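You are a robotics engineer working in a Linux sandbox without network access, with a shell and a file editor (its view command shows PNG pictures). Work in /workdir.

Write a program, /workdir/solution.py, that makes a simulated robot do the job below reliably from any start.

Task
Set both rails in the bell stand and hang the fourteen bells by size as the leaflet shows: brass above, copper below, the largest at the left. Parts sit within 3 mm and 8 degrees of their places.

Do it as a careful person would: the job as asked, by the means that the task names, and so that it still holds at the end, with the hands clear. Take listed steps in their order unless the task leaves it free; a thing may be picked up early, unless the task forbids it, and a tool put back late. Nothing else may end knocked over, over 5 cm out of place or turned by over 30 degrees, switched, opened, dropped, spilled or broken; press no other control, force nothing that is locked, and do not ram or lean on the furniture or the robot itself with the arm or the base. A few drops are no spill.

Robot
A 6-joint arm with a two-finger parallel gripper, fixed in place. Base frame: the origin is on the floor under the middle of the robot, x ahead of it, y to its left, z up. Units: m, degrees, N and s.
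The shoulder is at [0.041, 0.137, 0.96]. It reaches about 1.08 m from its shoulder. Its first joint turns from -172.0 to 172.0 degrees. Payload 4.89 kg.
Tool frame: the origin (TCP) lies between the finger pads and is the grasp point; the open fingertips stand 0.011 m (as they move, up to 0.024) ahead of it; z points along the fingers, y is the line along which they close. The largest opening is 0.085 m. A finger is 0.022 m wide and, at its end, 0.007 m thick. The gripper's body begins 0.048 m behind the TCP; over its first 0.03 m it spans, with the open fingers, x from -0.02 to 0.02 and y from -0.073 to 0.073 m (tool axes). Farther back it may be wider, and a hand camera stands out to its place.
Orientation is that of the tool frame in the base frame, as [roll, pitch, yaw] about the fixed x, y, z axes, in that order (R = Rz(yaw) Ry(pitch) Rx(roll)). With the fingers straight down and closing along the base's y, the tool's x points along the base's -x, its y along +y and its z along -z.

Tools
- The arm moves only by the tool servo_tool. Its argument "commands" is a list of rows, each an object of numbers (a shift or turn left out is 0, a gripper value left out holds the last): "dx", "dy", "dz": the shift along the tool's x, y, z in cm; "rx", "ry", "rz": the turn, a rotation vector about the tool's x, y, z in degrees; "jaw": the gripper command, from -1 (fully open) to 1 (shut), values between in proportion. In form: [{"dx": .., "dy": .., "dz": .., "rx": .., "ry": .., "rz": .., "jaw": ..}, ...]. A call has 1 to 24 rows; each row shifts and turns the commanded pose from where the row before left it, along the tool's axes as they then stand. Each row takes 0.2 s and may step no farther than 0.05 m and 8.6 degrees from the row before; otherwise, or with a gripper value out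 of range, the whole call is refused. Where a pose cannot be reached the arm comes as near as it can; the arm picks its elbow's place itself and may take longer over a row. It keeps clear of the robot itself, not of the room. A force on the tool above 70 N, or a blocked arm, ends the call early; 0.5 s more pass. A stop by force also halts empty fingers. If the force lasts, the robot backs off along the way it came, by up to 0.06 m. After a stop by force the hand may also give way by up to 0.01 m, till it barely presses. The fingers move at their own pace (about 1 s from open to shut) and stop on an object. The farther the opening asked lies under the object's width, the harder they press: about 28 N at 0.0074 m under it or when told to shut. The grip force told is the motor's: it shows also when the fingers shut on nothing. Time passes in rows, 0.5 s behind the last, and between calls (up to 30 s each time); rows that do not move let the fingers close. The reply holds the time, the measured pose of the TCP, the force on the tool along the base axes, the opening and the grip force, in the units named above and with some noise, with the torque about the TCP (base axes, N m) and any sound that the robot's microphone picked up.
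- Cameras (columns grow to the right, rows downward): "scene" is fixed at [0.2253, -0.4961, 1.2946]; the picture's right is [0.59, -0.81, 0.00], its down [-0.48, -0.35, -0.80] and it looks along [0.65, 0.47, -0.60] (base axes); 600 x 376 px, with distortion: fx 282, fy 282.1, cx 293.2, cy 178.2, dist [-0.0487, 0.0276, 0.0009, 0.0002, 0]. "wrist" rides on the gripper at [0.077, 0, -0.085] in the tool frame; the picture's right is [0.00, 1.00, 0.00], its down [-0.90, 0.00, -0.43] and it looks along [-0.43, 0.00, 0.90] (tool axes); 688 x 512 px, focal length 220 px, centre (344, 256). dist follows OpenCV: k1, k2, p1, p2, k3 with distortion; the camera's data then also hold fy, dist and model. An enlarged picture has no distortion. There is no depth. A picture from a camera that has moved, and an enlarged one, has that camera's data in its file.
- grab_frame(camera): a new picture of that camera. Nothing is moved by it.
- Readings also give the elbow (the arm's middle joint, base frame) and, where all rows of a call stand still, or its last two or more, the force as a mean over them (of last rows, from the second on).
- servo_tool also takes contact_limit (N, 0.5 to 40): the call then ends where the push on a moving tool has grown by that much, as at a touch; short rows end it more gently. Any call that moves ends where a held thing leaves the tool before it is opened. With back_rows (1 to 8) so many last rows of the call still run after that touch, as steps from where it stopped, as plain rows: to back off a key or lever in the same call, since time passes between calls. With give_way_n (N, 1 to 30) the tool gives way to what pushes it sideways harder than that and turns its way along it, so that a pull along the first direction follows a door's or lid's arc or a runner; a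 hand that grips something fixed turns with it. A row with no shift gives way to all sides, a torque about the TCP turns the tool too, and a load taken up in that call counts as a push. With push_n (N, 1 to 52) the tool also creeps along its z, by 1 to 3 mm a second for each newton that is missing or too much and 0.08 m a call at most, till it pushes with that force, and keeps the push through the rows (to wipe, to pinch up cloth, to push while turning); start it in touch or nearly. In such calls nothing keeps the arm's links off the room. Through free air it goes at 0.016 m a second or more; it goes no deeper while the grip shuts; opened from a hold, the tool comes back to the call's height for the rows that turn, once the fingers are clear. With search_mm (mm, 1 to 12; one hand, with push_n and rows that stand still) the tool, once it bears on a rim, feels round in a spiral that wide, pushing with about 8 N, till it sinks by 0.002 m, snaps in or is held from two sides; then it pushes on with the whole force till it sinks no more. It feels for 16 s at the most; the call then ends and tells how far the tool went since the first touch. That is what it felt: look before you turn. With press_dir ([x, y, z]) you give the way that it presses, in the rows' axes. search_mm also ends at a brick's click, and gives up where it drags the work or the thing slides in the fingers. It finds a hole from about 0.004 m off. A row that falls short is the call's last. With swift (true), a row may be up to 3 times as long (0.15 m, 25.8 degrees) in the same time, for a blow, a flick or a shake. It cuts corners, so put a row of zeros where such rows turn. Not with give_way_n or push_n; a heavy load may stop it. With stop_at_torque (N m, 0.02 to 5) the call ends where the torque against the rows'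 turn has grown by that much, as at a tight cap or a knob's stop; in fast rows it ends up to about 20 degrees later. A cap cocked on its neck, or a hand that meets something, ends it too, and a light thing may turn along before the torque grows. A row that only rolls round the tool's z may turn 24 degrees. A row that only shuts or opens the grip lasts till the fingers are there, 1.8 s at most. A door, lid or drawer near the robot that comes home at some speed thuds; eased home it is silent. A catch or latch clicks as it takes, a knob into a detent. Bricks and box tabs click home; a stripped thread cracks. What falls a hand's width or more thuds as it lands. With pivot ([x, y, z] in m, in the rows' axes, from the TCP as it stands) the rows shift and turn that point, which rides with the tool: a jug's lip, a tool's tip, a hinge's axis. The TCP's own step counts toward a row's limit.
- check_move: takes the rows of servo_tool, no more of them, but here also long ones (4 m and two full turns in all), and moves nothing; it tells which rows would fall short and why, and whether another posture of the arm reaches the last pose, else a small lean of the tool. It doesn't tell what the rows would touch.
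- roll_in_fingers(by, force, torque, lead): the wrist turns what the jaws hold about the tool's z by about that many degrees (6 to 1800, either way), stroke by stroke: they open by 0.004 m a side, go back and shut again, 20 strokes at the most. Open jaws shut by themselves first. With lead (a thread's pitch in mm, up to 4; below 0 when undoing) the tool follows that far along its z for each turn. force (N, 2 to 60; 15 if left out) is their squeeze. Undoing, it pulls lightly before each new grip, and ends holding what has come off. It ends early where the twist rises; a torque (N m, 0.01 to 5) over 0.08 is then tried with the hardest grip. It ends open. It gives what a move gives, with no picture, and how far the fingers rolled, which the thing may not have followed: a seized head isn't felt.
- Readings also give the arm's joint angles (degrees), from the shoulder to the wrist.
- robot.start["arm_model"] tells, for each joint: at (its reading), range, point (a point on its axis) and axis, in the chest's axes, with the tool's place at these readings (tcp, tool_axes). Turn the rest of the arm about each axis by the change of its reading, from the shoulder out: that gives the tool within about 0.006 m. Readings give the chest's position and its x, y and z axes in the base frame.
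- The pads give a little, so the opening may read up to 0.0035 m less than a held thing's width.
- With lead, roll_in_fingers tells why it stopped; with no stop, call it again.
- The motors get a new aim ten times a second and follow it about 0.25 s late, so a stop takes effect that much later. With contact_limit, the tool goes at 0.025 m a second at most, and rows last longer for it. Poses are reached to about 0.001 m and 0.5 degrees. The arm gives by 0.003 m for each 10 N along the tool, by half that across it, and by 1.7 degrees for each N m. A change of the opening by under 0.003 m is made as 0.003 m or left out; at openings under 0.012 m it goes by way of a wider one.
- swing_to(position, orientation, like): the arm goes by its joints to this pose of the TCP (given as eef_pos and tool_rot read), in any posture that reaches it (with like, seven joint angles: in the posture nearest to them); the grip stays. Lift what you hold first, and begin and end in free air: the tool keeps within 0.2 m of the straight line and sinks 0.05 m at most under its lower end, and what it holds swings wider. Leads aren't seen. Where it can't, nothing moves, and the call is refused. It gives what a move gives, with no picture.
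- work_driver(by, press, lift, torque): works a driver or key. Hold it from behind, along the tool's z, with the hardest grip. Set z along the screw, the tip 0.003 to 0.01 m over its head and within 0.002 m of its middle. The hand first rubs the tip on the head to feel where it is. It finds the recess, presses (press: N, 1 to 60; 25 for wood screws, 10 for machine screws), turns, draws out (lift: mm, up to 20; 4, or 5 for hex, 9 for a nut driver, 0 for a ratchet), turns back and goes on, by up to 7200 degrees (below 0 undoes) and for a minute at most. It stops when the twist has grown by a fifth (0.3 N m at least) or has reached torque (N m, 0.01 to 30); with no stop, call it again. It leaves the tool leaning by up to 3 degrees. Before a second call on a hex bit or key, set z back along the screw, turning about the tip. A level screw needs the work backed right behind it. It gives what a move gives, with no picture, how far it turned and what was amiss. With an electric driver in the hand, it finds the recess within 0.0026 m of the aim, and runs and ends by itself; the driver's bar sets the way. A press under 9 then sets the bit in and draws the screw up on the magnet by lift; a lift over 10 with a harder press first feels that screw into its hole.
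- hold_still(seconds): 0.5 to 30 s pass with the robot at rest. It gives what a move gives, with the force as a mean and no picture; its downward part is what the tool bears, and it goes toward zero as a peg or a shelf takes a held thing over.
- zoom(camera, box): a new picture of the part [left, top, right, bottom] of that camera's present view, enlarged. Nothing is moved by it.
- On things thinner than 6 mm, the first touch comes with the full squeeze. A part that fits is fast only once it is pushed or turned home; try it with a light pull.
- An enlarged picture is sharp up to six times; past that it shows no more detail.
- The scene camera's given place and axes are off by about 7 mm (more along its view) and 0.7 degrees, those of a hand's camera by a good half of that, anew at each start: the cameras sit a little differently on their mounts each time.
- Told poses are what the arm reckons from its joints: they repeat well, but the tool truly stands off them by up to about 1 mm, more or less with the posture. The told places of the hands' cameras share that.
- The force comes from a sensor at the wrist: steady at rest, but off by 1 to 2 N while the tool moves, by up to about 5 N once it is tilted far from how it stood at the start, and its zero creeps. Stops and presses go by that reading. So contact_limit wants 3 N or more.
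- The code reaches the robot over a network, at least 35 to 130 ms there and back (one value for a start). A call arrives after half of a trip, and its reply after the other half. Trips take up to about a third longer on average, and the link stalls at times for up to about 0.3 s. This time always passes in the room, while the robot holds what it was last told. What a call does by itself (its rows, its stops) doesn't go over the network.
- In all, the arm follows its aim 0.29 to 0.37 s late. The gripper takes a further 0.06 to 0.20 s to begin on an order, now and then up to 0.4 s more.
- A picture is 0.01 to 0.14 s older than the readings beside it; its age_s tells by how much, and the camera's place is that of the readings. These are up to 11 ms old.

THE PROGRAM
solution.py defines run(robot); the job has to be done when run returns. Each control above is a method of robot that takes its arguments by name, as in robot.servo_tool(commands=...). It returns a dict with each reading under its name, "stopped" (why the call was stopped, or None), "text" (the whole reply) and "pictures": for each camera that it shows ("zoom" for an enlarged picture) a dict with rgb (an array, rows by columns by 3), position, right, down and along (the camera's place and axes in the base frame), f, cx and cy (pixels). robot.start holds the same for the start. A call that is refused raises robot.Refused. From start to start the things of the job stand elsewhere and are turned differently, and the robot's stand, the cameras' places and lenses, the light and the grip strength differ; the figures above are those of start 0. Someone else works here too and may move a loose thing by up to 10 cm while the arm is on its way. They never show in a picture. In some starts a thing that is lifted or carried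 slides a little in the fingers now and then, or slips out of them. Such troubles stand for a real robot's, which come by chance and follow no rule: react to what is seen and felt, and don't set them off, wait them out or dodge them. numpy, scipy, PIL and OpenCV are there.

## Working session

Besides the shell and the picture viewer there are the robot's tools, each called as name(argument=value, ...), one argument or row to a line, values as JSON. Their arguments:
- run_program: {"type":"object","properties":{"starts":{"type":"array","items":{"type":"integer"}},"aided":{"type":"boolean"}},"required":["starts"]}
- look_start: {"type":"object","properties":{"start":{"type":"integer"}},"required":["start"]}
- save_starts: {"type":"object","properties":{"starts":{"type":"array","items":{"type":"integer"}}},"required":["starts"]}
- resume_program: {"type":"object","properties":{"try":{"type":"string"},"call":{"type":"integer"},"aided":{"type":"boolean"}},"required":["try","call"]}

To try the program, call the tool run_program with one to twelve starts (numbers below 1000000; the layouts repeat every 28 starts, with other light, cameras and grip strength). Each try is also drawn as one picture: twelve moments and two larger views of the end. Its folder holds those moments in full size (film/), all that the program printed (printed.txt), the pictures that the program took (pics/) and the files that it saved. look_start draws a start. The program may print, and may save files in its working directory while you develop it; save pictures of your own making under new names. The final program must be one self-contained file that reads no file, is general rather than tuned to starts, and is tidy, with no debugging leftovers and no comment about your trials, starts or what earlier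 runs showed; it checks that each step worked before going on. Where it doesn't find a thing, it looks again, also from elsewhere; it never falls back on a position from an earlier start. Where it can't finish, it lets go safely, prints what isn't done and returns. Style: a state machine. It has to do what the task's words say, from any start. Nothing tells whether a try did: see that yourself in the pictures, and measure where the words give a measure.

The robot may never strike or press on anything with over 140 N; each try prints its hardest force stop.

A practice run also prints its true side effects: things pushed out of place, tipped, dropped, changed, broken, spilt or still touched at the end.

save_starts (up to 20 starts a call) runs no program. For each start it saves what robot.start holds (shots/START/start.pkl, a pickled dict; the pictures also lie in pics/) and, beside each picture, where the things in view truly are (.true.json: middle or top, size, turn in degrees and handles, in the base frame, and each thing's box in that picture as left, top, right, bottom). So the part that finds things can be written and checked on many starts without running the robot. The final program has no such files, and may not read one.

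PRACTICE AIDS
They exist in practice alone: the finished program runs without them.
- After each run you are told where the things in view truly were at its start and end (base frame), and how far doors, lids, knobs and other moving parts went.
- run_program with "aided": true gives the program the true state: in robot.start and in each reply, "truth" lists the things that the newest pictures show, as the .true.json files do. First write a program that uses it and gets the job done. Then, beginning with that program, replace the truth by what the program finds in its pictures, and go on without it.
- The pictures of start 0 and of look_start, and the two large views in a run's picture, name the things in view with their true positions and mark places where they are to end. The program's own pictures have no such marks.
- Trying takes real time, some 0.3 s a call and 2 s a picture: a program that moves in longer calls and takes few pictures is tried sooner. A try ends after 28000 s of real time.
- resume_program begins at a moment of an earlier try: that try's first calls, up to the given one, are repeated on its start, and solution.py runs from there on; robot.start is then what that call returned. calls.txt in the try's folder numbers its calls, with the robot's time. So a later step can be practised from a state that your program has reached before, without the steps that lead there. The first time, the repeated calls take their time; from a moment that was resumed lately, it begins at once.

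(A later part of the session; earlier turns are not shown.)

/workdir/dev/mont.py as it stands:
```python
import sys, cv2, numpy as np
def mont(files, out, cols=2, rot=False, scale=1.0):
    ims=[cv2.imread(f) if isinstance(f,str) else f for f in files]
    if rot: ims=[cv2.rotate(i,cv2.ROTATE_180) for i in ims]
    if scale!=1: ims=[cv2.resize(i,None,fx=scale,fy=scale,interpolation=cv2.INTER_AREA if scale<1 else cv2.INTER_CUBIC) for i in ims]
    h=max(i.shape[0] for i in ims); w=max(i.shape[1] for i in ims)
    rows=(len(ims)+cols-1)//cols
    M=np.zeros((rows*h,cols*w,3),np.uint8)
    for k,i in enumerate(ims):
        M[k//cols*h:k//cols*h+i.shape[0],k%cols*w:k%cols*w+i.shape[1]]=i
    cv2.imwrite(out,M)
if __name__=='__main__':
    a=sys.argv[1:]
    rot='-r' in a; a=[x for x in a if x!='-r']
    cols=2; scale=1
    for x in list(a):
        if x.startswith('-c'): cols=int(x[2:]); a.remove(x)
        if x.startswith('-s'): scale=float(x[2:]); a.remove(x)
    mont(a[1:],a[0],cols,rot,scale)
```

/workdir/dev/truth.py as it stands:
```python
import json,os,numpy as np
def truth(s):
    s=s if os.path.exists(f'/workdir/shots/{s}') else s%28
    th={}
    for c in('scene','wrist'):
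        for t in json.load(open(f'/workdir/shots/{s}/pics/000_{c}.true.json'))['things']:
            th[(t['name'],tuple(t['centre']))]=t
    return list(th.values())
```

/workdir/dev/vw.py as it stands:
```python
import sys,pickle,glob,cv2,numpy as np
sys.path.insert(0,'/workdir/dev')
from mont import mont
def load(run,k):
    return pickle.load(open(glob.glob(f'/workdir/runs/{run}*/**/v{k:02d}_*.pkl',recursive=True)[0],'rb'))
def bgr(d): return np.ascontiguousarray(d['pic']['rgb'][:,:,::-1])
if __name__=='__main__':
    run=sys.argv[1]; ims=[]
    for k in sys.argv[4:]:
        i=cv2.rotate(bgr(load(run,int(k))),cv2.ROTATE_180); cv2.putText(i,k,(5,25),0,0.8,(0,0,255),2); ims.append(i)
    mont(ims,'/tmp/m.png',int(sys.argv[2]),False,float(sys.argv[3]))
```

```bash
cd /workdir; cat src/30_vision.py src/35_finding.py src/40_arm.py
```

```text
# ------------------------------------------------------------------ pictures

DIRECTIONS = 12


def sample(image, pixels):
    return cv2.remap(image, np.float32(pixels), None, cv2.INTER_LINEAR)


def colour_step(slope):
    """Size of a step in log colour; a change of hue counts more than one of light."""
    r, g, b = np.moveaxis(slope, -1, 0)
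    return np.sqrt(((r + g + b) / 3) ** 2 + (r - g) ** 2 + ((r + g) / 2 - b) ** 2)


def edge_strength(gx, gy, nx, ny):
    """0 to 1: how plainly the slopes tell of an edge with that normal."""
    strength = np.maximum(colour_step(gx * nx + gy * ny) - colour_step(gx * ny - gy * nx), 0)
    return strength / (strength + 0.03)


class Shot:
    """A picture of the wrist camera, with the poses of camera and tool and the distance of its subject."""

    def __init__(self, picture, camera, tool, opening, distance):
        rgb = np.float32(picture["rgb"])
        self.f = float(picture["f"])
        self.centre = np.array([picture["cx"], picture["cy"]]) - 0.5
        self.size = np.array(rgb.shape[1::-1])
        self.camera, self.tool, self.distance = camera, tool, distance
        self.pads = Pads(opening)
        self.log = np.log(cv2.GaussianBlur(rgb, (0, 0), 0.8) + 16)
        self.slopes = [cv2.Sobel(self.log, cv2.CV_32F, *order, scale=0.125) for order in ((1, 0), (0, 1))]
        self.spread = {}
        self.set_screens({})

    @property
    def eye(self):
        return self.camera[:3, 3]

    def set_screens(self, poses):
        """Tells which parts, besides the hand, may stand in the way."""
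        self.screens, self.screens_for = {self.pads: self.tool, **poses}, {}

    def project(self, points):
        """Pixels and depths of points of the base frame."""
        local = (points - self.eye) @ self.camera[:3, :3]
        depth = np.maximum(local[..., 2], 1e-4)
        return self.centre + self.f * local[..., :2] / depth[..., None], depth

    def shows(self, points, part=None):
        """Which points are in the picture and not hidden by anything but the part itself."""
        if part not in self.screens_for:
            others = [(pose, other.solids) for other, pose in self.screens.items() if other is not part]
            self.screens_for[part] = Boxes(*others) if others else None
        pixels, _ = self.project(points)
        seen = ((pixels > 2) & (pixels < self.size - 3)).all(1)
        if self.screens_for[part]:
            seen[seen] = ~self.screens_for[part].hide(self.eye, points[seen], 0.8 * MM)
        return seen

    def outline(self, part, pose):
        """The points of a part's outline that are in view, and the outline's normals there."""
        points, directions = part.outline(apply(inverse(pose), self.eye))
        points, directions = apply(pose, points), directions @ pose[:3, :3].T
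        seen = self.shows(points, part)
        return points[seen], unit(np.cross(directions[seen], points[seen] - self.eye))

    def spread_edges(self, radius):
        """For each of a few directions, a map of the edges within so many pixels."""
        if radius not in self.spread:
            discs = [cv2.getStructuringElement(cv2.MORPH_ELLIPSE, (2 * r + 1,) * 2) for r in (radius // 2, radius)]
            maps = []
            for angle in np.float32(np.arange(DIRECTIONS) * np.pi / DIRECTIONS):
                edges = np.uint8(127 * edge_strength(*self.slopes, np.cos(angle), np.sin(angle)) ** 2)
                maps.append(np.pad(sum(cv2.dilate(edges, disc) for disc in discs)[1:-1, 1:-1], 1))
            self.spread[radius] = np.array(maps)
        return self.spread[radius]

    def stands_out(self, points):
        """0 to 1: how much the colour at each point differs from that all around it."""
        shrink = min(self.distance / self.f / (2.5 * MM), 1)
        small = cv2.resize(self.log, None, fx=shrink, fy=shrink, interpolation=cv2.INTER_AREA)
        ground = cv2.medianBlur(np.uint8(45 * small), 37) / np.float32(45)
        contrast = np.minimum(colour_step(small - ground) / 0.5, 1)
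        pixels = (self.project(points)[0] + 0.5) * shrink - 0.5
        return ndimage.map_coordinates(cv2.GaussianBlur(contrast, (0, 0), 1), pixels.T[::-1], order=1)


def scan(part, pose, shots, offsets, tolerance, most):
    """A rough score for a part at the pose, shifted by each of the offsets."""
    total, count = np.zeros(len(offsets)), 0
    for shot in shots:
        points, normals = shot.outline(part, pose)
        some = slice(None, None, len(points) // most + 1)
        axes = shot.camera[:3, :3]
        direction = np.int32(np.round(bearing((normals[some] @ axes).T) * DIRECTIONS / 180)) % DIRECTIONS
        x, y, z = np.float32((points[some] - shot.eye) @ axes).T[:, None] + np.float32(offsets @ axes).T[..., None]
        scale = shot.f / np.maximum(z, 0.01)
        column, row = (np.int32(np.clip(side * scale + np.float32(centre + 0.5), 0, int(size) - 1))
                       for side, centre, size in zip((x, y), shot.centre, shot.size))
        radius = int(np.clip(round(tolerance * MM * shot.f / shot.distance), 1, 24))
        total += shot.spread_edges(radius)[direction, row, column].sum(1)
        count += len(direction)
    return total / 255 / max(count, most * len(shots) / 2)


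def best_guesses(part, poses, shots, offsets, tolerance, most=60):
    """Each of the poses at its best offset, with its score; the best comes first."""
    guesses = []
    for pose in poses:
        scores = scan(part, pose, shots, offsets, tolerance, most)
        guesses.append((scores.max(), shifted(pose, offsets[scores.argmax()])))
    return sorted(guesses, key=lambda guess: -guess[0])


class EdgeSearch:
    """The edges that a picture holds on short lines across a part's outline."""

    def __init__(self, part, pose, shot, reach):
        self.points, self.normals = shot.outline(part, pose)
        self.count = len(self.points)
        if not self.count:
            return
        pixels, depth = shot.project(self.points)
        flat = (self.normals @ shot.camera[:3, :3])[:, :2]
        self.pixel = depth / shot.f * np.linalg.norm(flat, axis=1)        # metres to a pixel
        flat = unit(flat)[:, None]
        span = int(np.clip(reach / np.median(self.pixel), 3, 60))
        steps = np.arange(-span - 1, span + 2)
        slopes = [sample(slope, pixels[:, None] + steps[:, None] * flat) for slope in shot.slopes]
        strength = edge_strength(*slopes, np.float32(flat[..., :1]), np.float32(flat[..., 1:]))
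        before, here, after = strength[:, :-2], strength[:, 1:-1], strength[:, 2:]
        peaks = np.where((here > before) & (here >= after), here, 0)
        exact = steps[1:-1] + 0.5 * np.clip((after - before) / np.maximum(2 * here - before - after, 1e-6), -1, 1)
        best = np.argsort(-peaks, axis=1)[:, :6]
        self.strength = np.take_along_axis(peaks, best, 1)
        self.offsets = np.take_along_axis(exact, best, 1) * self.pixel[:, None]

    def levers(self, origin):
        """How each outline point moves across the outline as its part is nudged."""
        return np.c_[self.normals, np.cross(self.points - origin, self.normals)]

    def pull(self, moved, blur):
        """Offset of the likeliest edge for each point, and how well it fits (0 to 1)."""
        blur = np.maximum(blur, 0.8 * self.pixel)[:, None]
        fit = self.strength * np.exp(-0.5 * np.minimum(((self.offsets - moved[:, None]) / blur) ** 2, 50))
        best = (fit * self.strength ** np.clip(blur / self.pixel[:, None] - 1, 0, 2)).argmax(1)[:, None]
        return np.take_along_axis(self.offsets, best, 1)[:, 0], np.take_along_axis(fit, best, 1)[:, 0]


def settle(searches, levers, off_prior, freedom, reach):
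    """The step of the unknowns that lays the outlines on the edges."""
    step = np.zeros(len(freedom))
    for blur in reach * np.array([0.6, 0.45, 0.3, 0.2]):
        matrix, vector = np.diag(freedom ** -2.0), -off_prior / freedom ** 2
        for search, lever in zip(searches, levers):
            offsets, fit = search.pull(lever @ step, blur)
            weights = fit ** 2 / (4 * (blur ** 2 + search.pixel ** 2))
            matrix = matrix + lever.T @ (lever * weights[:, None])
            vector = vector + lever.T @ (weights * offsets)
        step = np.linalg.solve(matrix, vector)
    return step


@dataclass
class Fit:
    """A part's pose with its support: 0 to 1, how well the pictures bear it out."""

    pose: np.ndarray
    support: float


def align(part, pose, shots, freedom, reaches=(5, 3, 1.5), prior=None, slack=0.25):
    """Fits a part's pose to the edges of the pictures.

    The camera's place is a little off in each picture, so each may shift by itself (slack, mm).
    """
    prior = pose if prior is None else prior
    slips = np.zeros((len(shots), 3))
    freedom = np.r_[freedom, np.full(slips.size, slack * MM)]

    def searches_within(reach):
        searches = [EdgeSearch(part, shifted(pose, slip), shot, reach) for shot, slip in zip(shots, slips)]
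        return {index: search for index, search in enumerate(searches) if search.count}

    for reach in np.array(reaches) * MM:
        searches = searches_within(reach)
        levers = [np.c_[search.levers(pose[:3, 3]), np.kron(np.eye(len(shots))[index], search.normals)]
                  for index, search in searches.items()]
        step = settle(searches.values(), levers, np.r_[difference(pose, prior), slips.ravel()], freedom, reach)
        pose, slips = nudged(pose, step[:6]), slips + step[6:].reshape(-1, 3)
    fits = [search.pull(np.zeros(search.count), 0.5 * MM)[1] for search in searches_within(1.5 * MM).values()]
    return Fit(pose, sum(fit.sum() for fit in fits) / max(sum(map(len, fits)), 30 * len(shots)))


def best_fit(fits):
    return max(fits, key=lambda fit: fit.support)


def calibrate(stand, shots, pad_shot):
    """Fits the stand's pose together with the way the camera sits on its mount.

    The shots are corrected in place. Returns the stand's pose and the correction.
    """
    prior, correction = stand, np.eye(4)
    freedom = np.r_[leeway(20, (0.02, 0.02, 5)), leeway(4, 0.6)]
    for reach in np.array([12, 9, 6, 6, 4, 3, 2, 1.5]) * MM:
        sights = [(1, shot, EdgeSearch(STAND, stand, shot, reach)) for shot in shots]
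        if reach < 7 * MM:
            sights.append((0, pad_shot, EdgeSearch(pad_shot.pads, pad_shot.tool, pad_shot, reach / 2)))
        searches, levers = [], []
        for on_stand, shot, search in sights:
            if search.count:
                on_camera = search.levers(shot.eye).reshape(-1, 2, 3) @ shot.camera[:3, :3]
                levers.append(np.c_[on_stand * search.levers(stand[:3, 3]), -on_camera.reshape(-1, 6)])
                searches.append(search)
        off_prior = np.r_[difference(stand, prior), difference(correction, np.eye(4))]
        step = settle(searches, levers, off_prior, freedom, reach)
        stand, change = nudged(stand, step[:6]), nudged(np.eye(4), step[6:])
        correction = correction @ change
        for shot in (*shots, pad_shot):
            shot.camera = shot.camera @ change
    return stand, correction


# ------------------------------------------------------------------ finding things

SURE, LIKELY = 0.44, 0.34       # supports from which a fit is believed, or is worth a closer look
LEVEL = leeway((8, 8, 1), (0.2, 0.2, 5))
FREE = leeway(8, 25)


def polish(part, pose, shots, freedom):
    """Aligns a part, and tries the nearby poses that look much the same."""
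    best = align(part, pose, shots, freedom)
    for _ in range(3):
        other = best_fit(align(part, best.pose @ change, shots, freedom, (3, 2, 1.5), prior=pose)
                         for change in part.look_alikes)
        best, gain = best_fit([best, other]), other.support - best.support
        if gain < 0.015:
            break
    return best


def find_on_table(part, middle, half, shots):
    """The best fit of a part that stands roughly square to the robot, within half (mm) of the middle."""
    cells = around((*((np.array(half) - 1) // 60 * 60), 0), 120)
    poses = [frame(middle + cell, turn(EZ, yaw)) for cell in cells for yaw in range(-20, 21, 2)]
    fits = []
    for _, rough in best_guesses(part, poses, shots, around((60, 60, 0), 6), 7, 150)[:3]:
        poses = [rough @ frame(axes=turn(EZ, yaw)) for yaw in np.arange(-3, 3.1, 0.75)]
        _, pose = best_guesses(part, poses, shots, around((14, 14, 0), 2), 3, 150)[0]
        fits.append(align(part, pose, shots, LEVEL))
    return best_fit(fits)


def find_rails(middle, shots, yaws, slopes, rolls, height):
    """Fits for the rails that lie across the middle pose's x axis, the best first."""
    rail, guesses, fits = Rail(), [], []
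    for x in np.arange(-150, 151, 20) * MM:
        poses = [middle @ frame(x * EX, turn(EZ, yaw) @ turn(EX, slope)) for yaw in yaws for slope in slopes]
        offsets = grid((-9, 9), (0, 0), (7, height), 3) @ middle[:3, :3].T
        for _, bar in best_guesses(rail.bare, poses, shots, offsets, 3)[:2]:
            poses = [bar @ frame(axes=turn(EY, roll)) for roll in rolls]
            guesses.append(best_guesses(rail, poses, shots, around((6, 120, 6), 3) @ bar[:3, :3].T, 2.5, 100)[0])
    for _, pose in sorted(guesses, key=lambda guess: -guess[0])[:10]:
        if not any(same_bar(pose, fit.pose) for fit in fits):
            fit = polish(rail, pose, shots, FREE)
            if fit.support > SURE and not any(same_bar(fit.pose, other.pose) for other in fits):
                fits.append(fit)
    return sorted(fits, key=lambda fit: -fit.support)


def same_bar(pose, other):
    x, _, z = apply(inverse(other), pose[:3, 3])
    return np.hypot(x, z) < 13 * MM and abs(pose[:3, 1] @ other[:3, 1]) > 0.995


def blobs(shots, middle, half):
    """Places on the table round the middle where something stands out in all pictures, the plainest first."""
    step = 4
    points = middle + grid((-half, half), (-half, half), (8, 56), step)
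    votes, voters = np.zeros(len(points)), np.zeros(len(points))
    for shot in shots:
        seen = np.concatenate([shot.shows(some) for some in np.array_split(points, 100)])
        votes += seen * np.log(shot.stands_out(points) + 0.02)
        voters += seen
    side = 2 * half // step + 1
    solid = np.where(voters > 1, np.exp(2 * votes / np.maximum(voters, 1)), 0).reshape(side, side, -1)
    solid = ndimage.gaussian_filter(solid, 7 / step, mode="constant").ravel()
    points, places = points[np.argsort(-solid)[:(solid > 0.12).sum()]], []
    while len(points):
        places.append(points[0])
        points = points[np.hypot(*(points - points[0]).T[:2]) > 18 * MM]
    return places


def attitudes(bell, fallen):
    """Ways in which a bell may stand, or lie when it has fallen."""
    if not fallen:
        return [turn(EZ, yaw) for yaw in range(0, 180, 45 if bell.metal == "brass" else 20)]
    return [turn(EZ, heading) @ turn(EY, tilt) @ turn(EZ, roll)
            for tilt, step in ((0, 200), (25, 60), (50, 30), (77, 24), (102, 18), (130, 30))
            for heading in range(0, 360, step) for roll in range(0, 180, 45)]


def bells_at(spot, bells, shots, fallen):
    """Fits for those of the bells that might be at the spot."""
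    guesses, fits = [], {}
    for bell in bells:
        poses = [frame(spot - axes @ bell.middle, axes) for axes in attitudes(bell, fallen)]
        best = best_guesses(bell, poses, shots, around(12, 3), 2.5)[:6 if fallen else 1]
        guesses += [(score, pose, bell) for score, pose in best]
    least = max(0.42, 0.8 * max(score for score, _, _ in guesses))
    for score, pose, bell in guesses:
        if score > least:
            fit = align(bell, pose, shots, FREE if fallen else leeway(8, (1, 1, 30)), (5, 4, 3, 1.5))
            fits[bell] = best_fit([fit, fits.get(bell, fit)])
    return fits


# ------------------------------------------------------------------ the arm

def between(start, end, stride, swing=8.0):
    """Poses on the straight way from start to end, the last one being end."""
    distance, angle = apart(end, start)
    count = int(np.ceil(max(distance / stride, angle / swing, 1)))
    step = difference(end, start)
    return [nudged(start, step * (i + 1) / count) for i in range(count)]


class Linkage:
    """Closed-form kinematics of the arm with its elbow up."""

    def __init__(self, start):
        model = start["arm_model"]
        chest = np.array(start["chest position"])
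        points, axes = chest + np.array(model["point"]), np.array(model["axis"])
        self.base = points[0]
        self.offset = (points[5] - points[0]) @ axes[1]
        self.upper, self.fore = (np.linalg.norm(np.cross(points[b] - points[a], axes[1]))
                                 for a, b in ((1, 3), (3, 4)))
        self.wrist = (points[5] - points[6]) @ axes[5]
        self.hand = (chest + model["tcp"] - points[5]) @ axes[6]
        self.roll_limit = model["range"][6][1] - 8
        self.fold_limit = model["range"][3][1] - 10

    def cross_axis(self, tool):
        """The direction of the shoulder's, elbow's and first wrist joint's axes."""
        out = tool[:3, 3] - self.hand * tool[:3, 2] - self.base
        pan = bearing(out) - np.degrees(np.arcsin(min(self.offset / np.hypot(*out[:2]), 1)))
        return turn(EZ, pan) @ EY

    def roll(self, tool):
        """The last joint's turn from its middle, counter-clockwise from above."""
        cross = self.cross_axis(tool)
        return np.degrees(np.arctan2(-cross @ tool[:3, 0], cross @ tool[:3, 1]))

    def joints(self, tool):
        """The joints' places from the flange to the shoulder; None if the pose is out of reach."""
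        cross, along = self.cross_axis(tool), tool[:3, 2]
        third = tool[:3, 3] - self.hand * along
        second = third + self.wrist * unit(np.cross(cross, along))
        first = second - self.offset * cross
        span = np.linalg.norm(first - self.base)
        fold = np.degrees(np.arccos(np.clip(
            (span ** 2 - self.upper ** 2 - self.fore ** 2) / (2 * self.upper * self.fore), -1, 1)))
        if not 18 < fold < self.fold_limit or abs(cross @ along) > 0.92 or abs(self.roll(tool)) > self.roll_limit:
            return None
        rise = np.degrees(np.arccos((span ** 2 + self.upper ** 2 - self.fore ** 2) / (2 * span * self.upper)))
        elbow = self.base + self.upper * turn(cross, -rise) @ unit(first - self.base)
        return np.array([third + 0.1 * along, third, second, first, elbow, self.base])

    def reaches(self, tool):
        return self.joints(tool) is not None


class Arm:
    """Motion, grip and pictures in terms of poses of the base frame."""

    def __init__(self, robot):
        self.robot, self.reading = robot, robot.start
        self.linkage = Linkage(robot.start)
        self.lens = robot.start["pictures"]["wrist"]
        self.mount_error = np.eye(4)
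        self.pairs = []
        self.learn_mount(self.told_camera(self.lens))

    @property
    def told_tool(self):
        axes = Rotation.from_euler("xyz", self.reading["tool_rot"], degrees=True).as_matrix()
        return frame(self.reading["eef_pos"], axes)

    @staticmethod
    def told_camera(picture):
        axes = np.array([picture[name] for name in ("right", "down", "along")]).T
        return frame(picture["position"], Rotation.from_matrix(axes).as_matrix())

    def learn_mount(self, camera):
        """Splits the way from the told tool to the told camera into the mount and a bias of the readings."""
        self.pairs.append((self.told_tool, camera))
        tools, cameras = np.array(self.pairs).swapaxes(0, 1)
        rows = [np.c_[tool[:3, :3], np.eye(3)] for tool in tools] + [0.3 * np.eye(6)[3:]]
        ways = np.r_[(cameras - tools)[:, :3, 3].ravel(), 0, 0, 0]
        shift, self.bias = np.linalg.lstsq(np.concatenate(rows), ways, rcond=None)[0].reshape(2, 3)
        turns = Rotation.from_matrix(tools[:, :3, :3].swapaxes(1, 2) @ cameras[:, :3, :3])
        self.mount = frame(shift, turns.mean().as_matrix())

    @property
    def pose(self):
        return shifted(self.told_tool, self.bias)

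    @property
    def opening(self):
        return float(np.clip(self.reading["gripper_width"], 0, FULL_OPENING + 1 * MM))

    @property
    def force(self):
        return np.array(self.reading.get("mean force", self.reading["force"]))

    @property
    def holding(self):
        return self.opening > 1.2 * MM and self.reading["grip_force"] > 8

    def move(self, *poses, stride=35 * MM, opening=None, touch=None, rest=1):
        """Goes through the poses, resting so many rows at each. False if it was stopped.

        With touch it goes only until it feels so many newtons.
        """
        rows, last = [], self.pose
        for goal in poses:
            for pose in between(last, goal, stride):
                step = difference(inverse(last) @ pose, np.eye(4))
                values = np.r_[100 * step[:3], np.degrees(step[3:])].tolist()
                rows.append(dict(zip(("dx", "dy", "dz", "rx", "ry", "rz"), values)))
                last = pose
            rows += [{"dx": 0.0} for _ in range(rest)]
        if opening is not None:
            rows[0]["jaw"] = self.jaw(opening)
        limit = {"contact_limit": touch} if touch else {}
        for first in range(0, len(rows), 24):
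            self.reading = self.robot.servo_tool(commands=rows[first:first + 24], **limit)
            if self.reading["stopped"]:
                return False
        return True

    def trim(self, pose, touch=None):
        """Takes out what a longer move fell short by."""
        return within(pose, self.pose, 0.6, 0.7) or self.move(pose, stride=5 * MM, touch=touch)

    @staticmethod
    def jaw(opening):
        return float(np.clip(1 - 2 * opening / FULL_OPENING, -1, 1))

    def grip(self, opening):
        self.reading = self.robot.servo_tool(commands=[{"jaw": self.jaw(opening)}, {"dx": 0.0}, {"dx": 0.0}])

    def feel(self):
        """The force on the tool at rest."""
        self.reading = self.robot.hold_still(seconds=0.5)
        return self.force

    def viewpoint(self, target, distance, heading, lean, below=12.0):
        """The tool pose that has the target so many degrees off the camera's axis, away from the fingers."""
        axes = tool_axes(heading, lean)
        sight = axes @ self.mount[:3, :3] @ turn(EX, below) @ EZ
        return frame(target - distance * sight - axes @ self.mount[:3, 3], axes)

    def shoot(self, target, radius):
        """A wrist picture, enlarged on a ball of that radius round the target."""
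        local = apply(inverse(self.pose @ self.mount @ self.mount_error), target)
        size = np.array(self.lens["rgb"].shape[1::-1])
        depth = max(local[2], 0.03)
        scale = self.lens["f"] / depth
        half = size / 2 * np.clip(2 * scale * radius / size[1], 1 / 5, 1)
        middle = np.clip([self.lens["cx"], self.lens["cy"]] + scale * local[:2], half, size - half)
        if 2 * half[0] > 0.9 * size[0]:
            picture = self.robot.grab_frame(camera="wrist")["pictures"]["wrist"]
        else:
            window = [int(round(v)) for v in np.r_[middle - half, middle + half]]
            picture = self.robot.zoom(camera="wrist", box=window)["pictures"]["zoom"]
        told = self.told_camera(picture)
        self.learn_mount(told)
        return Shot(picture, told @ self.mount_error, told @ inverse(self.mount), self.opening, depth)
```

```bash
cd /workdir; cat src/50_planning.py; cat dev/rec.py; cat dev/lib.py
```

```text
# ------------------------------------------------------------------ planning

AMPLE = 30 * MM     # gaps are not measured beyond this


class Hand:
    """The room that the hand takes at some opening, with what it holds."""

    def __init__(self, opening, part=None, in_hand=None):
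        boxes = hand_boxes(opening)
        groups, points = [(np.eye(4), boxes)], [box_corners(boxes)]
        if part:
            groups.append((in_hand, np.array([[part.skin.min(0), part.skin.max(0)]])))
            points.append(apply(in_hand, part.skin[::3]))
        self.boxes, self.points = Boxes(*groups), np.concatenate(points)
        self.low, self.high = self.points.min(0) - AMPLE, self.points.max(0) + AMPLE

    def gap(self, points):
        """The least gap to points that are given in the tool frame."""
        for axis in range(3):
            points = points[(points[:, axis] > self.low[axis]) & (points[:, axis] < self.high[axis])]
        return self.boxes.gap(points).min(initial=AMPLE)


empty_hand = lru_cache(maxsize=500)(Hand)


class Room:
    """The free space between the table and the parts at their poses."""

    LINK_RADIUS = 58 * MM

    def __init__(self, linkage, poses):
        self.linkage, self.table = linkage, poses[STAND][2, 3]
        top = box((-330, 800), (-900, 900), (-700, 0))
        self.boxes = Boxes((poses[STAND], top[None]), *[(pose, part.solids) for part, pose in poses.items()])
        self.points = np.concatenate([apply(pose, part.skin) for part, pose in poses.items()])

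    def gap(self, tool, hand):
        """The least gap round hand and arm; below zero also where the arm does not reach."""
        joints = self.linkage.joints(tool)
        if joints is None:
            return -1.0
        links = along_lines(np.stack([joints[:4], joints[1:5]], 1), 30 * MM)[0]
        return min(hand.gap(apply(inverse(tool), self.points)), self.boxes.gap(apply(tool, hand.points)).min(),
                   self.boxes.gap(links).min() - self.LINK_RADIUS)

    def free(self, way, hand, margin, stride=12 * MM):
        return all(self.gap(pose, hand) > margin
                   for start, end in zip(way, way[1:]) for pose in between(start, end, stride, 5))

    def way_up(self, tool, hand, height):
        """Poses that lead from the tool's up to a height: straight, or after backing out from under something."""
        margin = min(self.gap(tool, hand) - 1.5 * MM, 6 * MM)
        for back, way in itertools.product((0, 0.03, 0.06, 0.1, 0.15), (-tool[:3, 2], -EX)):
            out = shifted(tool, back * way)
            top = shifted(out, max(height - out[2, 3], 0) * EZ)
            if self.gap(top, hand) > margin and self.free([tool, out, top], hand, margin):
                return [tool, out, top]
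        return None

    def route(self, start, goal, hand):
        """A low, free way between two poses, without the first; None if there is none."""
        margin = min(12 * MM, self.gap(start, hand) - 1.5 * MM, self.gap(goal, hand) - 1.5 * MM)
        if (margin > 8 * MM or within(start, goal, 60, 20)) and self.free([start, goal], hand, margin):
            return [goal]
        lowest = max(start[2, 3], goal[2, 3])
        for height in lowest + np.array([0, 0.02, 0.04, 0.07, 0.1, 0.14, 0.19, 0.25]):
            up, down = self.way_up(start, hand, height), self.way_up(goal, hand, height)
            for detour in self.detours(up[-1], down[-1]) if up and down else ():
                if self.free([up[-1], *detour, down[-1]], hand, 10 * MM, 20 * MM):
                    way = up + detour + down[::-1]
                    return [pose for last, pose in zip(way, way[1:]) if not within(pose, last, 0.1, 0.1)]
        return None

    def detours(self, start, end):
        """Ways between two poses: straight, nearer to the robot, and with the wrist turning the long way."""
        middle = frame((start[:3, 3] + end[:3, 3]) / 2, tool_axes(bearing(start[:3, 3] + end[:3, 3]), 20))
        yield []
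        yield [middle]
        for back in (0, 0.04, 0.09, 0.15):
            x = min(start[0, 3], end[0, 3]) - back
            first, second, third = (shifted(pose, (x - pose[0, 3]) * EX) for pose in (start, middle, end))
            yield [first, third]
            yield [first, second, third]


class Seat:
    """The place of a rail, in the two posts for one metal."""

    def __init__(self, metal):
        self.metal = metal
        self.name = f"the rail for the {metal} bells"

    def pose(self, poses):
        return poses[STAND] @ STAND.seat(self.metal)

    def way_in(self, poses):
        """The poses that lead the part from free air to its place."""
        return [shifted(self.pose(poses), lift * MM * EZ) for lift in (Stand.SLOT_DEPTH + 12, 0)]

    def occupant(self, poses):
        """The rail that sits here, if any."""
        return next((rail for rail in RAILS if rail in poses and self.holds(poses[rail], poses)), None)

    def holds(self, pose, poses):
        ends = Rail.BAR * EY
        off = apply(pose, ends) - apply(self.pose(poses), ends)
        return np.linalg.norm(off, axis=1).max() < 3 * MM and within(pose, self.pose(poses), 2.5, 6)


class Hook:
    """The place of a bell, on a hook of its rail."""

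    CENTRED = np.array([0.5, 0, -0.5]) * MM     # the ring's middle from the hook's bend, clear of the wire
    HUNG = np.array([0.5, 0, -5.6]) * MM        # and resting on it

    def __init__(self, bell):
        self.bell, self.name, self.seat = bell, bell.name, SEATS[bell.metal]

    def way_in(self, poses):
        rail = poses[self.seat.occupant(poses)]
        axes = turn(EZ, bearing(rail[:3, 0]))
        _, bend, tip = apply(rail, Rail.HOOKS[self.bell.rank])
        return [frame(point + axes @ offset, axes) for point, offset in (
            (tip, np.array([-40, 0, 2]) * MM), (tip, -5 * MM * EX), (tip, -1 * MM * EZ),
            (bend, self.CENTRED), (bend, self.HUNG))]

    def pose(self, poses):
        return self.way_in(poses)[-1]

    def holds(self, pose, poses):
        return within(facing(pose, self.pose(poses)), self.pose(poses), 1.8, 5)


def facing(pose, other):
    """A bell's pose or the same turned half round, whichever is more like the other pose."""
    return pose if pose[:3, 0] @ other[:3, 0] > 0 else pose @ HALF_TURN


HALF_TURN = frame(axes=turn(EZ, 180))
SEATS = {metal: Seat(metal) for metal in reversed(METALS)}
HOOKS = {bell: Hook(bell) for bell in BELLS}


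class Planner:
    """Chooses how to take a part, and where to bring it."""

    def __init__(self, linkage, poses, part, place):
        self.poses, self.part, self.place = poses, part, place
        self.room = Room(linkage, {other: pose for other, pose in poses.items() if other is not part})

    def way_to_place(self, in_hand, opening):
        """The tool poses that bring the part to its place; None if the hand doesn't get there."""
        for twin in (np.eye(4), HALF_TURN) if isinstance(self.part, Bell) else (np.eye(4),):
            way = [pose @ twin @ inverse(in_hand) for pose in self.place.way_in(self.poses)]
            if all(self.room.gap(pose, empty_hand(opening)) > 1.5 * MM for pose in way[::-1]):
                return way
        return None

    @cached_property
    def spots(self):
        """Points to set the part down on, the roomiest first."""
        if isinstance(self.part, Rail):
            return apply(self.poses[RAIL_TRAY], np.array([(x, 0, 18) for x in (15, 40, -10, -25)]) * MM)
        spots = np.concatenate([apply(pose, tray.spots) for tray, pose in self.poses.items()
                                if isinstance(tray, Tray)])
        raised = self.room.points[self.room.points[:, 2] > self.room.table + 8 * MM]
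        roomy = np.array([np.hypot(*(raised - spot).T[:2]).min() for spot in spots])
        far = np.maximum(np.hypot(*(spots - self.room.linkage.base).T[:2]) - 0.76, 0)
        spots, chosen = spots[np.argsort(far / 2 - roomy)[:(roomy > 0.8 * self.part.size + 5 * MM).sum()]], []
        while len(spots) and len(chosen) < 4:
            chosen.append(spots[0])
            spots = spots[np.linalg.norm(spots - spots[0], axis=1) > 0.09]
        return chosen

    def rests(self, lay):
        """Attitudes to set the part down in, with their costs: the nearer to its final one the better."""
        if isinstance(self.part, Rail):
            return [(cost, self.poses[RAIL_TRAY][:3, :3] @ turn(EY, roll))
                    for cost, roll in ((10, 0), (20, 90), (30, 180))]
        return [(cost, turn(EZ, yaw) @ axes) for cost, axes in ((10, np.eye(3)), (25, lay))
                for yaw in sorted(range(-150, 181, 30), key=abs)]

    def rest(self, in_hand, opening, lay):
        """The cost and the tool pose of the best way to set the part down; lay is how it lay before."""
        for cost, axes in self.rests(lay):
            height = -(self.part.skin @ axes[2]).min()
            for spot in self.spots if (axes @ in_hand[2, :3])[2] < -0.35 else ():
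                tool = frame(spot + height * EZ - axes @ self.part.middle * (1, 1, 0), axes) @ inverse(in_hand)
                if (self.room.gap(tool, empty_hand(opening)) > 1 * MM
                        and self.room.gap(shifted(tool, 20 * MM * EZ), Hand(opening, self.part, in_hand)) > 6 * MM):
                    return cost, tool
        return np.inf, None

    def grasps(self, failed):
        """The grasps that can be made, the best first. Tool poses like the failed ones count as worse."""
        pose, options = self.poses[self.part], []
        for grasp in sorted(self.part.grasps, key=lambda grasp: grasp.cost):
            while options and options[0][0] <= grasp.cost:
                yield options.pop(0)[1]
            tool, hand, in_hand = pose @ grasp.pose, empty_hand(grasp.opening), inverse(grasp.pose)
            gap = self.room.gap(tool, hand) if tool[2, 2] < -0.2 else 0
            if gap < 1 * MM or not self.fits_round(grasp):
                continue
            cost = grasp.cost + max(4 - gap / MM, 0) / 2 + 8 * sum(within(tool, other, 8, 25) for other in failed)
            if not (grasp.final and self.way_to_place(in_hand, grasp.width + 8 * MM)):
                cost += self.rest(in_hand, grasp.opening, pose[:3, :3])[0]
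            if cost < np.inf:
                options = sorted(options + [(cost, grasp)], key=lambda option: option[0])
        yield from (grasp for _, grasp in options)

    def fits_round(self, grasp):
        """Whether the hand, open and shut, meets the part only where it is meant to."""
        skin = apply(inverse(grasp.pose), self.part.skin)
        return (empty_hand(grasp.opening).gap(skin) > 1.5 * MM
                and empty_hand(grasp.width + 2.5 * MM).gap(skin) > 1 * MM)


# ---- development recorder
import pickle as _pk, time as _t, traceback as _tb, sys as _sys
np.set_printoptions(suppress=True,linewidth=200,precision=4,legacy='1.25')
_LOG=open('log.txt','w'); _MF=open('meta.pkl','wb'); _T0=_t.time()
def log(*a): _LOG.write(' '.join(map(str,a))+'\n'); _LOG.flush()
def _d(a,b):
    d=difference(a,b); return '[%.1f %.1f %.1f | %.1f %.1f %.1f]'%(*(d[:3]*1000),*np.degrees(d[3:]))
def _p(P): return '(%.4f %.4f %.4f | %.0f %.0f %.0f)'%(*P[:3,3],*Rotation.from_matrix(P[:3,:3]).as_euler('xyz',degrees=True))
_ALL=[STAND,LEAFLET,RAIL_TRAY,*BELL_TRAYS,*RAILS,*BELLS]
class _Rec:
    def __init__(s,r): s.r=r; s.start=r.start; s.Refused=r.Refused; s.last=r.start; s.tag=''; s.n=0; s.truth=r.start.get('truth'); s.job=None
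    def __getattr__(s,name):
        def f(**kw):
            out=getattr(s.r,name)(**kw); s.n+=1
            if out.get('truth'): s.truth=out['truth']
            if 'eef_pos' in out:
                s.last=out
                if out['stopped'] or out.get('heard'): log('   [call',s.n,'t',out['time'],str(out['stopped'])[:110],out.get('heard',''),out['eef_pos'],out['force'],out['gripper_width'],']')
            for p in out['pictures'].values():
                j=s.job; _pk.dump(dict(pic={k:v for k,v in p.items() if k!='rgb'},tag=s.tag,call=s.n,truth=out.get('truth'),he=difference(j.arm.mount_error,np.eye(4)),poses={_ALL.index(k):v for k,v in j.poses.items()},in_hand=j.in_hand,part=j.part and _ALL.index(j.part),last={k:s.last[k] for k in('eef_pos','tool_rot','gripper_width','grip_force','time','joint angles','elbow')}),_MF); _MF.flush()
            return out
        return f
def _true(part,pose):
    if not _R.truth: return ''
    if isinstance(part,Bell): c=apply(pose,[0,0,(0.0106-part.drop)/2]); T=[t for t in _R.truth if t['name'].startswith(part.metal) and abs(t['size'][0]-part.size-0.0005)<0.002]
    elif isinstance(part,Rail): c=apply(pose,[-0.0175,0,0]); T=[t for t in _R.truth if t['name']=='hook rail']
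    else: return ''
    if not T: return ''
    t=min(T,key=lambda t:np.linalg.norm(t['centre']-c))
    return 'ERR %s yaw %.0f tilt %.0f/%d'%(((c-t['centre'])*1000).round(1),wrapped(bearing(pose[:3,1])-t['yaw'],180),angle_between(pose[:3,2],EZ),t['tilt'])
def _wrap(cls,name,after):
    old=getattr(cls,name)
    def new(self,*a,**k):
        r=old(self,*a,**k); after(self,r,*a,**k); return r
    setattr(cls,name,new)
for _s in State:
    if _s is not State.DONE:
        def _mk(old,s):
            def new(self):
                _R.tag=s.name
                if s is not State.CHOOSE: log(s.name,self.part and self.part.name,'call',_R.n,'t',_R.last['time'],'real',round(_t.time()-_T0),'cpu',round(_t.process_time()))
                return old(self)
            return new
        setattr(Job,_s.name.lower(),_mk(getattr(Job,_s.name.lower()),_s))
_align,_polish,_best_fit=align,polish,best_fit
def align(part,pose,*a,**k):
    f=_align(part,pose,*a,**k); who=_sys._getframe(1).f_code.co_name
    if who in('confirm','in_hand','check_rail','check_bells','find_stand','refresh'): log('   ',who,_R.n,part.name,'sup %.2f'%f.support,_d(f.pose,pose),_true(part,f.pose))
    return f
def polish(part,pose,*a,**k):
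    f=_polish(part,pose,*a,**k); who=_sys._getframe(1).f_code.co_name
    if who!='find_rails' or f.support>0.38: log('    polish',who,_R.n,part.name,'sup %.2f'%f.support,_p(f.pose),_true(part,f.pose))
    return f
_wrap(Workplace,'survey',lambda s,r:[log('    found',p.name,_p(P),_true(p,P)) for p,P in s.poses.items()])
_wrap(Workplace,'search',lambda s,r,p:log('    searched',p.name,r and _p(s.poses[p])))
_wrap(Job,'check',lambda s,r:log('    checked',s.part.name,s.place in s.filled,s.part in s.poses and _d(facing(s.poses[s.part],s.place.pose(s.poses)),s.place.pose(s.poses))))
_wrap(Job,'lift',lambda s,r,*a:log('    grasp cost %.1f final %s w %.1f/%.1f'%(s.grasp.cost,s.grasp.final,s.arm.opening*1000,s.grasp.width*1000),_p(s.grasp.pose@frame(fingertip(s.grasp.width)*EZ,FINGERS_DOWN))))
_wrap(Room,'route',lambda s,r,a,b,h:r is None and log('    no route',_p(a),_p(b),s.gap(a,h),s.gap(b,h)))
def run(robot):
    global _R
    _R=_Rec(robot); _R.job=Job(_R)
    try: _R.job.run()
    except Exception: log(_tb.format_exc()); print('EXC',_tb.format_exc()[-600:])
    log('END',[p.name for p in _R.job.places if p not in _R.job.filled],'calls',_R.n,'real',round(_t.time()-_T0),'cpu',round(_t.process_time()))
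import sys,glob,pickle,os,time; sys.path.insert(0,'/workdir/dev')
for _f in sorted(glob.glob('/workdir/src/[0-9]*.py')): exec(compile(open(_f).read(),_f,'exec'))
from vw import load
from mont import mont
from truth import truth
np.set_printoptions(suppress=True,linewidth=180,precision=4)
NOM=frame([0.0768,0,-0.0847],np.array([[0,1,0],[-0.9025,0,-0.4307],[-0.4307,0,0.9025]]).T)
def told(p): return frame(p['position'],Rotation.from_matrix(np.array([p[k] for k in('right','down','along')]).T).as_matrix())
def mk(d,he,dist=0.33):
    p=d['pic']; T=told(p); l=d['last']
    return Shot(p,T@nudged(np.eye(4),he),T@inverse(NOM),l['gripper_width'],dist)
def draw(shot,items,scale=1,rot=True):
    im=np.ascontiguousarray(shot.rgb[:,:,::-1])
    if scale!=1: im=cv2.resize(im,None,fx=scale,fy=scale,interpolation=cv2.INTER_CUBIC)
    for k,(o,pose) in enumerate(items):
        P=shot.outline(o,pose)[0]
        for u in (shot.project(P)[0]+.5)*scale-.5: cv2.circle(im,tuple(np.int32(np.round(u*16))),14,(0,255,0),-1,cv2.LINE_AA,4)
    return cv2.rotate(im,cv2.ROTATE_180) if rot else im
def true_bells(th):
    out=[]
    for t in th:
        if t['name'].endswith('bell'):
            m=t['name'].split()[0]; r=int(round(((48 if m=='brass' else 47)-t['size'][0]*1000)/4)); b=BELLS[r+7*(m!='brass')]
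            out.append((b,frame([*t['centre'][:2],t['foot_top_z'][0]+b.drop],turn(EZ,t['yaw']+90))))
    return out
def run_meta(run):
    d=run if os.path.isdir(run) else glob.glob(f'/workdir/runs/{run}')[0]
    m=_load_all(d+'/meta.pkl'); fs=[f for f in sorted(glob.glob(d+'/pics/*.png'),key=lambda f:int(os.path.basename(f).split('_')[0])) if not os.path.basename(f).startswith('000')]
    for x,f in zip(m,fs): x['file']=f
    return m
def with_rgb(x):
    x=dict(x); x['pic']=dict(x['pic'],rgb=cv2.imread(x['file'])[:,:,::-1].copy()); return x

def which(t):
    m=t['name'].split()[0]; r=int(round(((48 if m=='brass' else 47)-t['size'][0]*1000)/4)); return BELLS[r+7*(m!='brass')]

def _load_all(p):
    f=open(p,'rb'); o=[]
    while True:
        try: o.append(pickle.load(f))
        except EOFError: return o[0] if isinstance(o[0],list) else o
ALL=[STAND,LEAFLET,RAIL_TRAY,*BELL_TRAYS,*RAILS,*BELLS]
np.set_printoptions(legacy='1.25')
def poses_of(x): return {ALL[k]:v for k,v in x['poses'].items()}
def shot_of(x,dist=0.33):
    y=with_rgb(x); s=mk(y,x['he'],dist); s.rgb=y['pic']['rgb']; s.set_screens(poses_of(x)); return s
```

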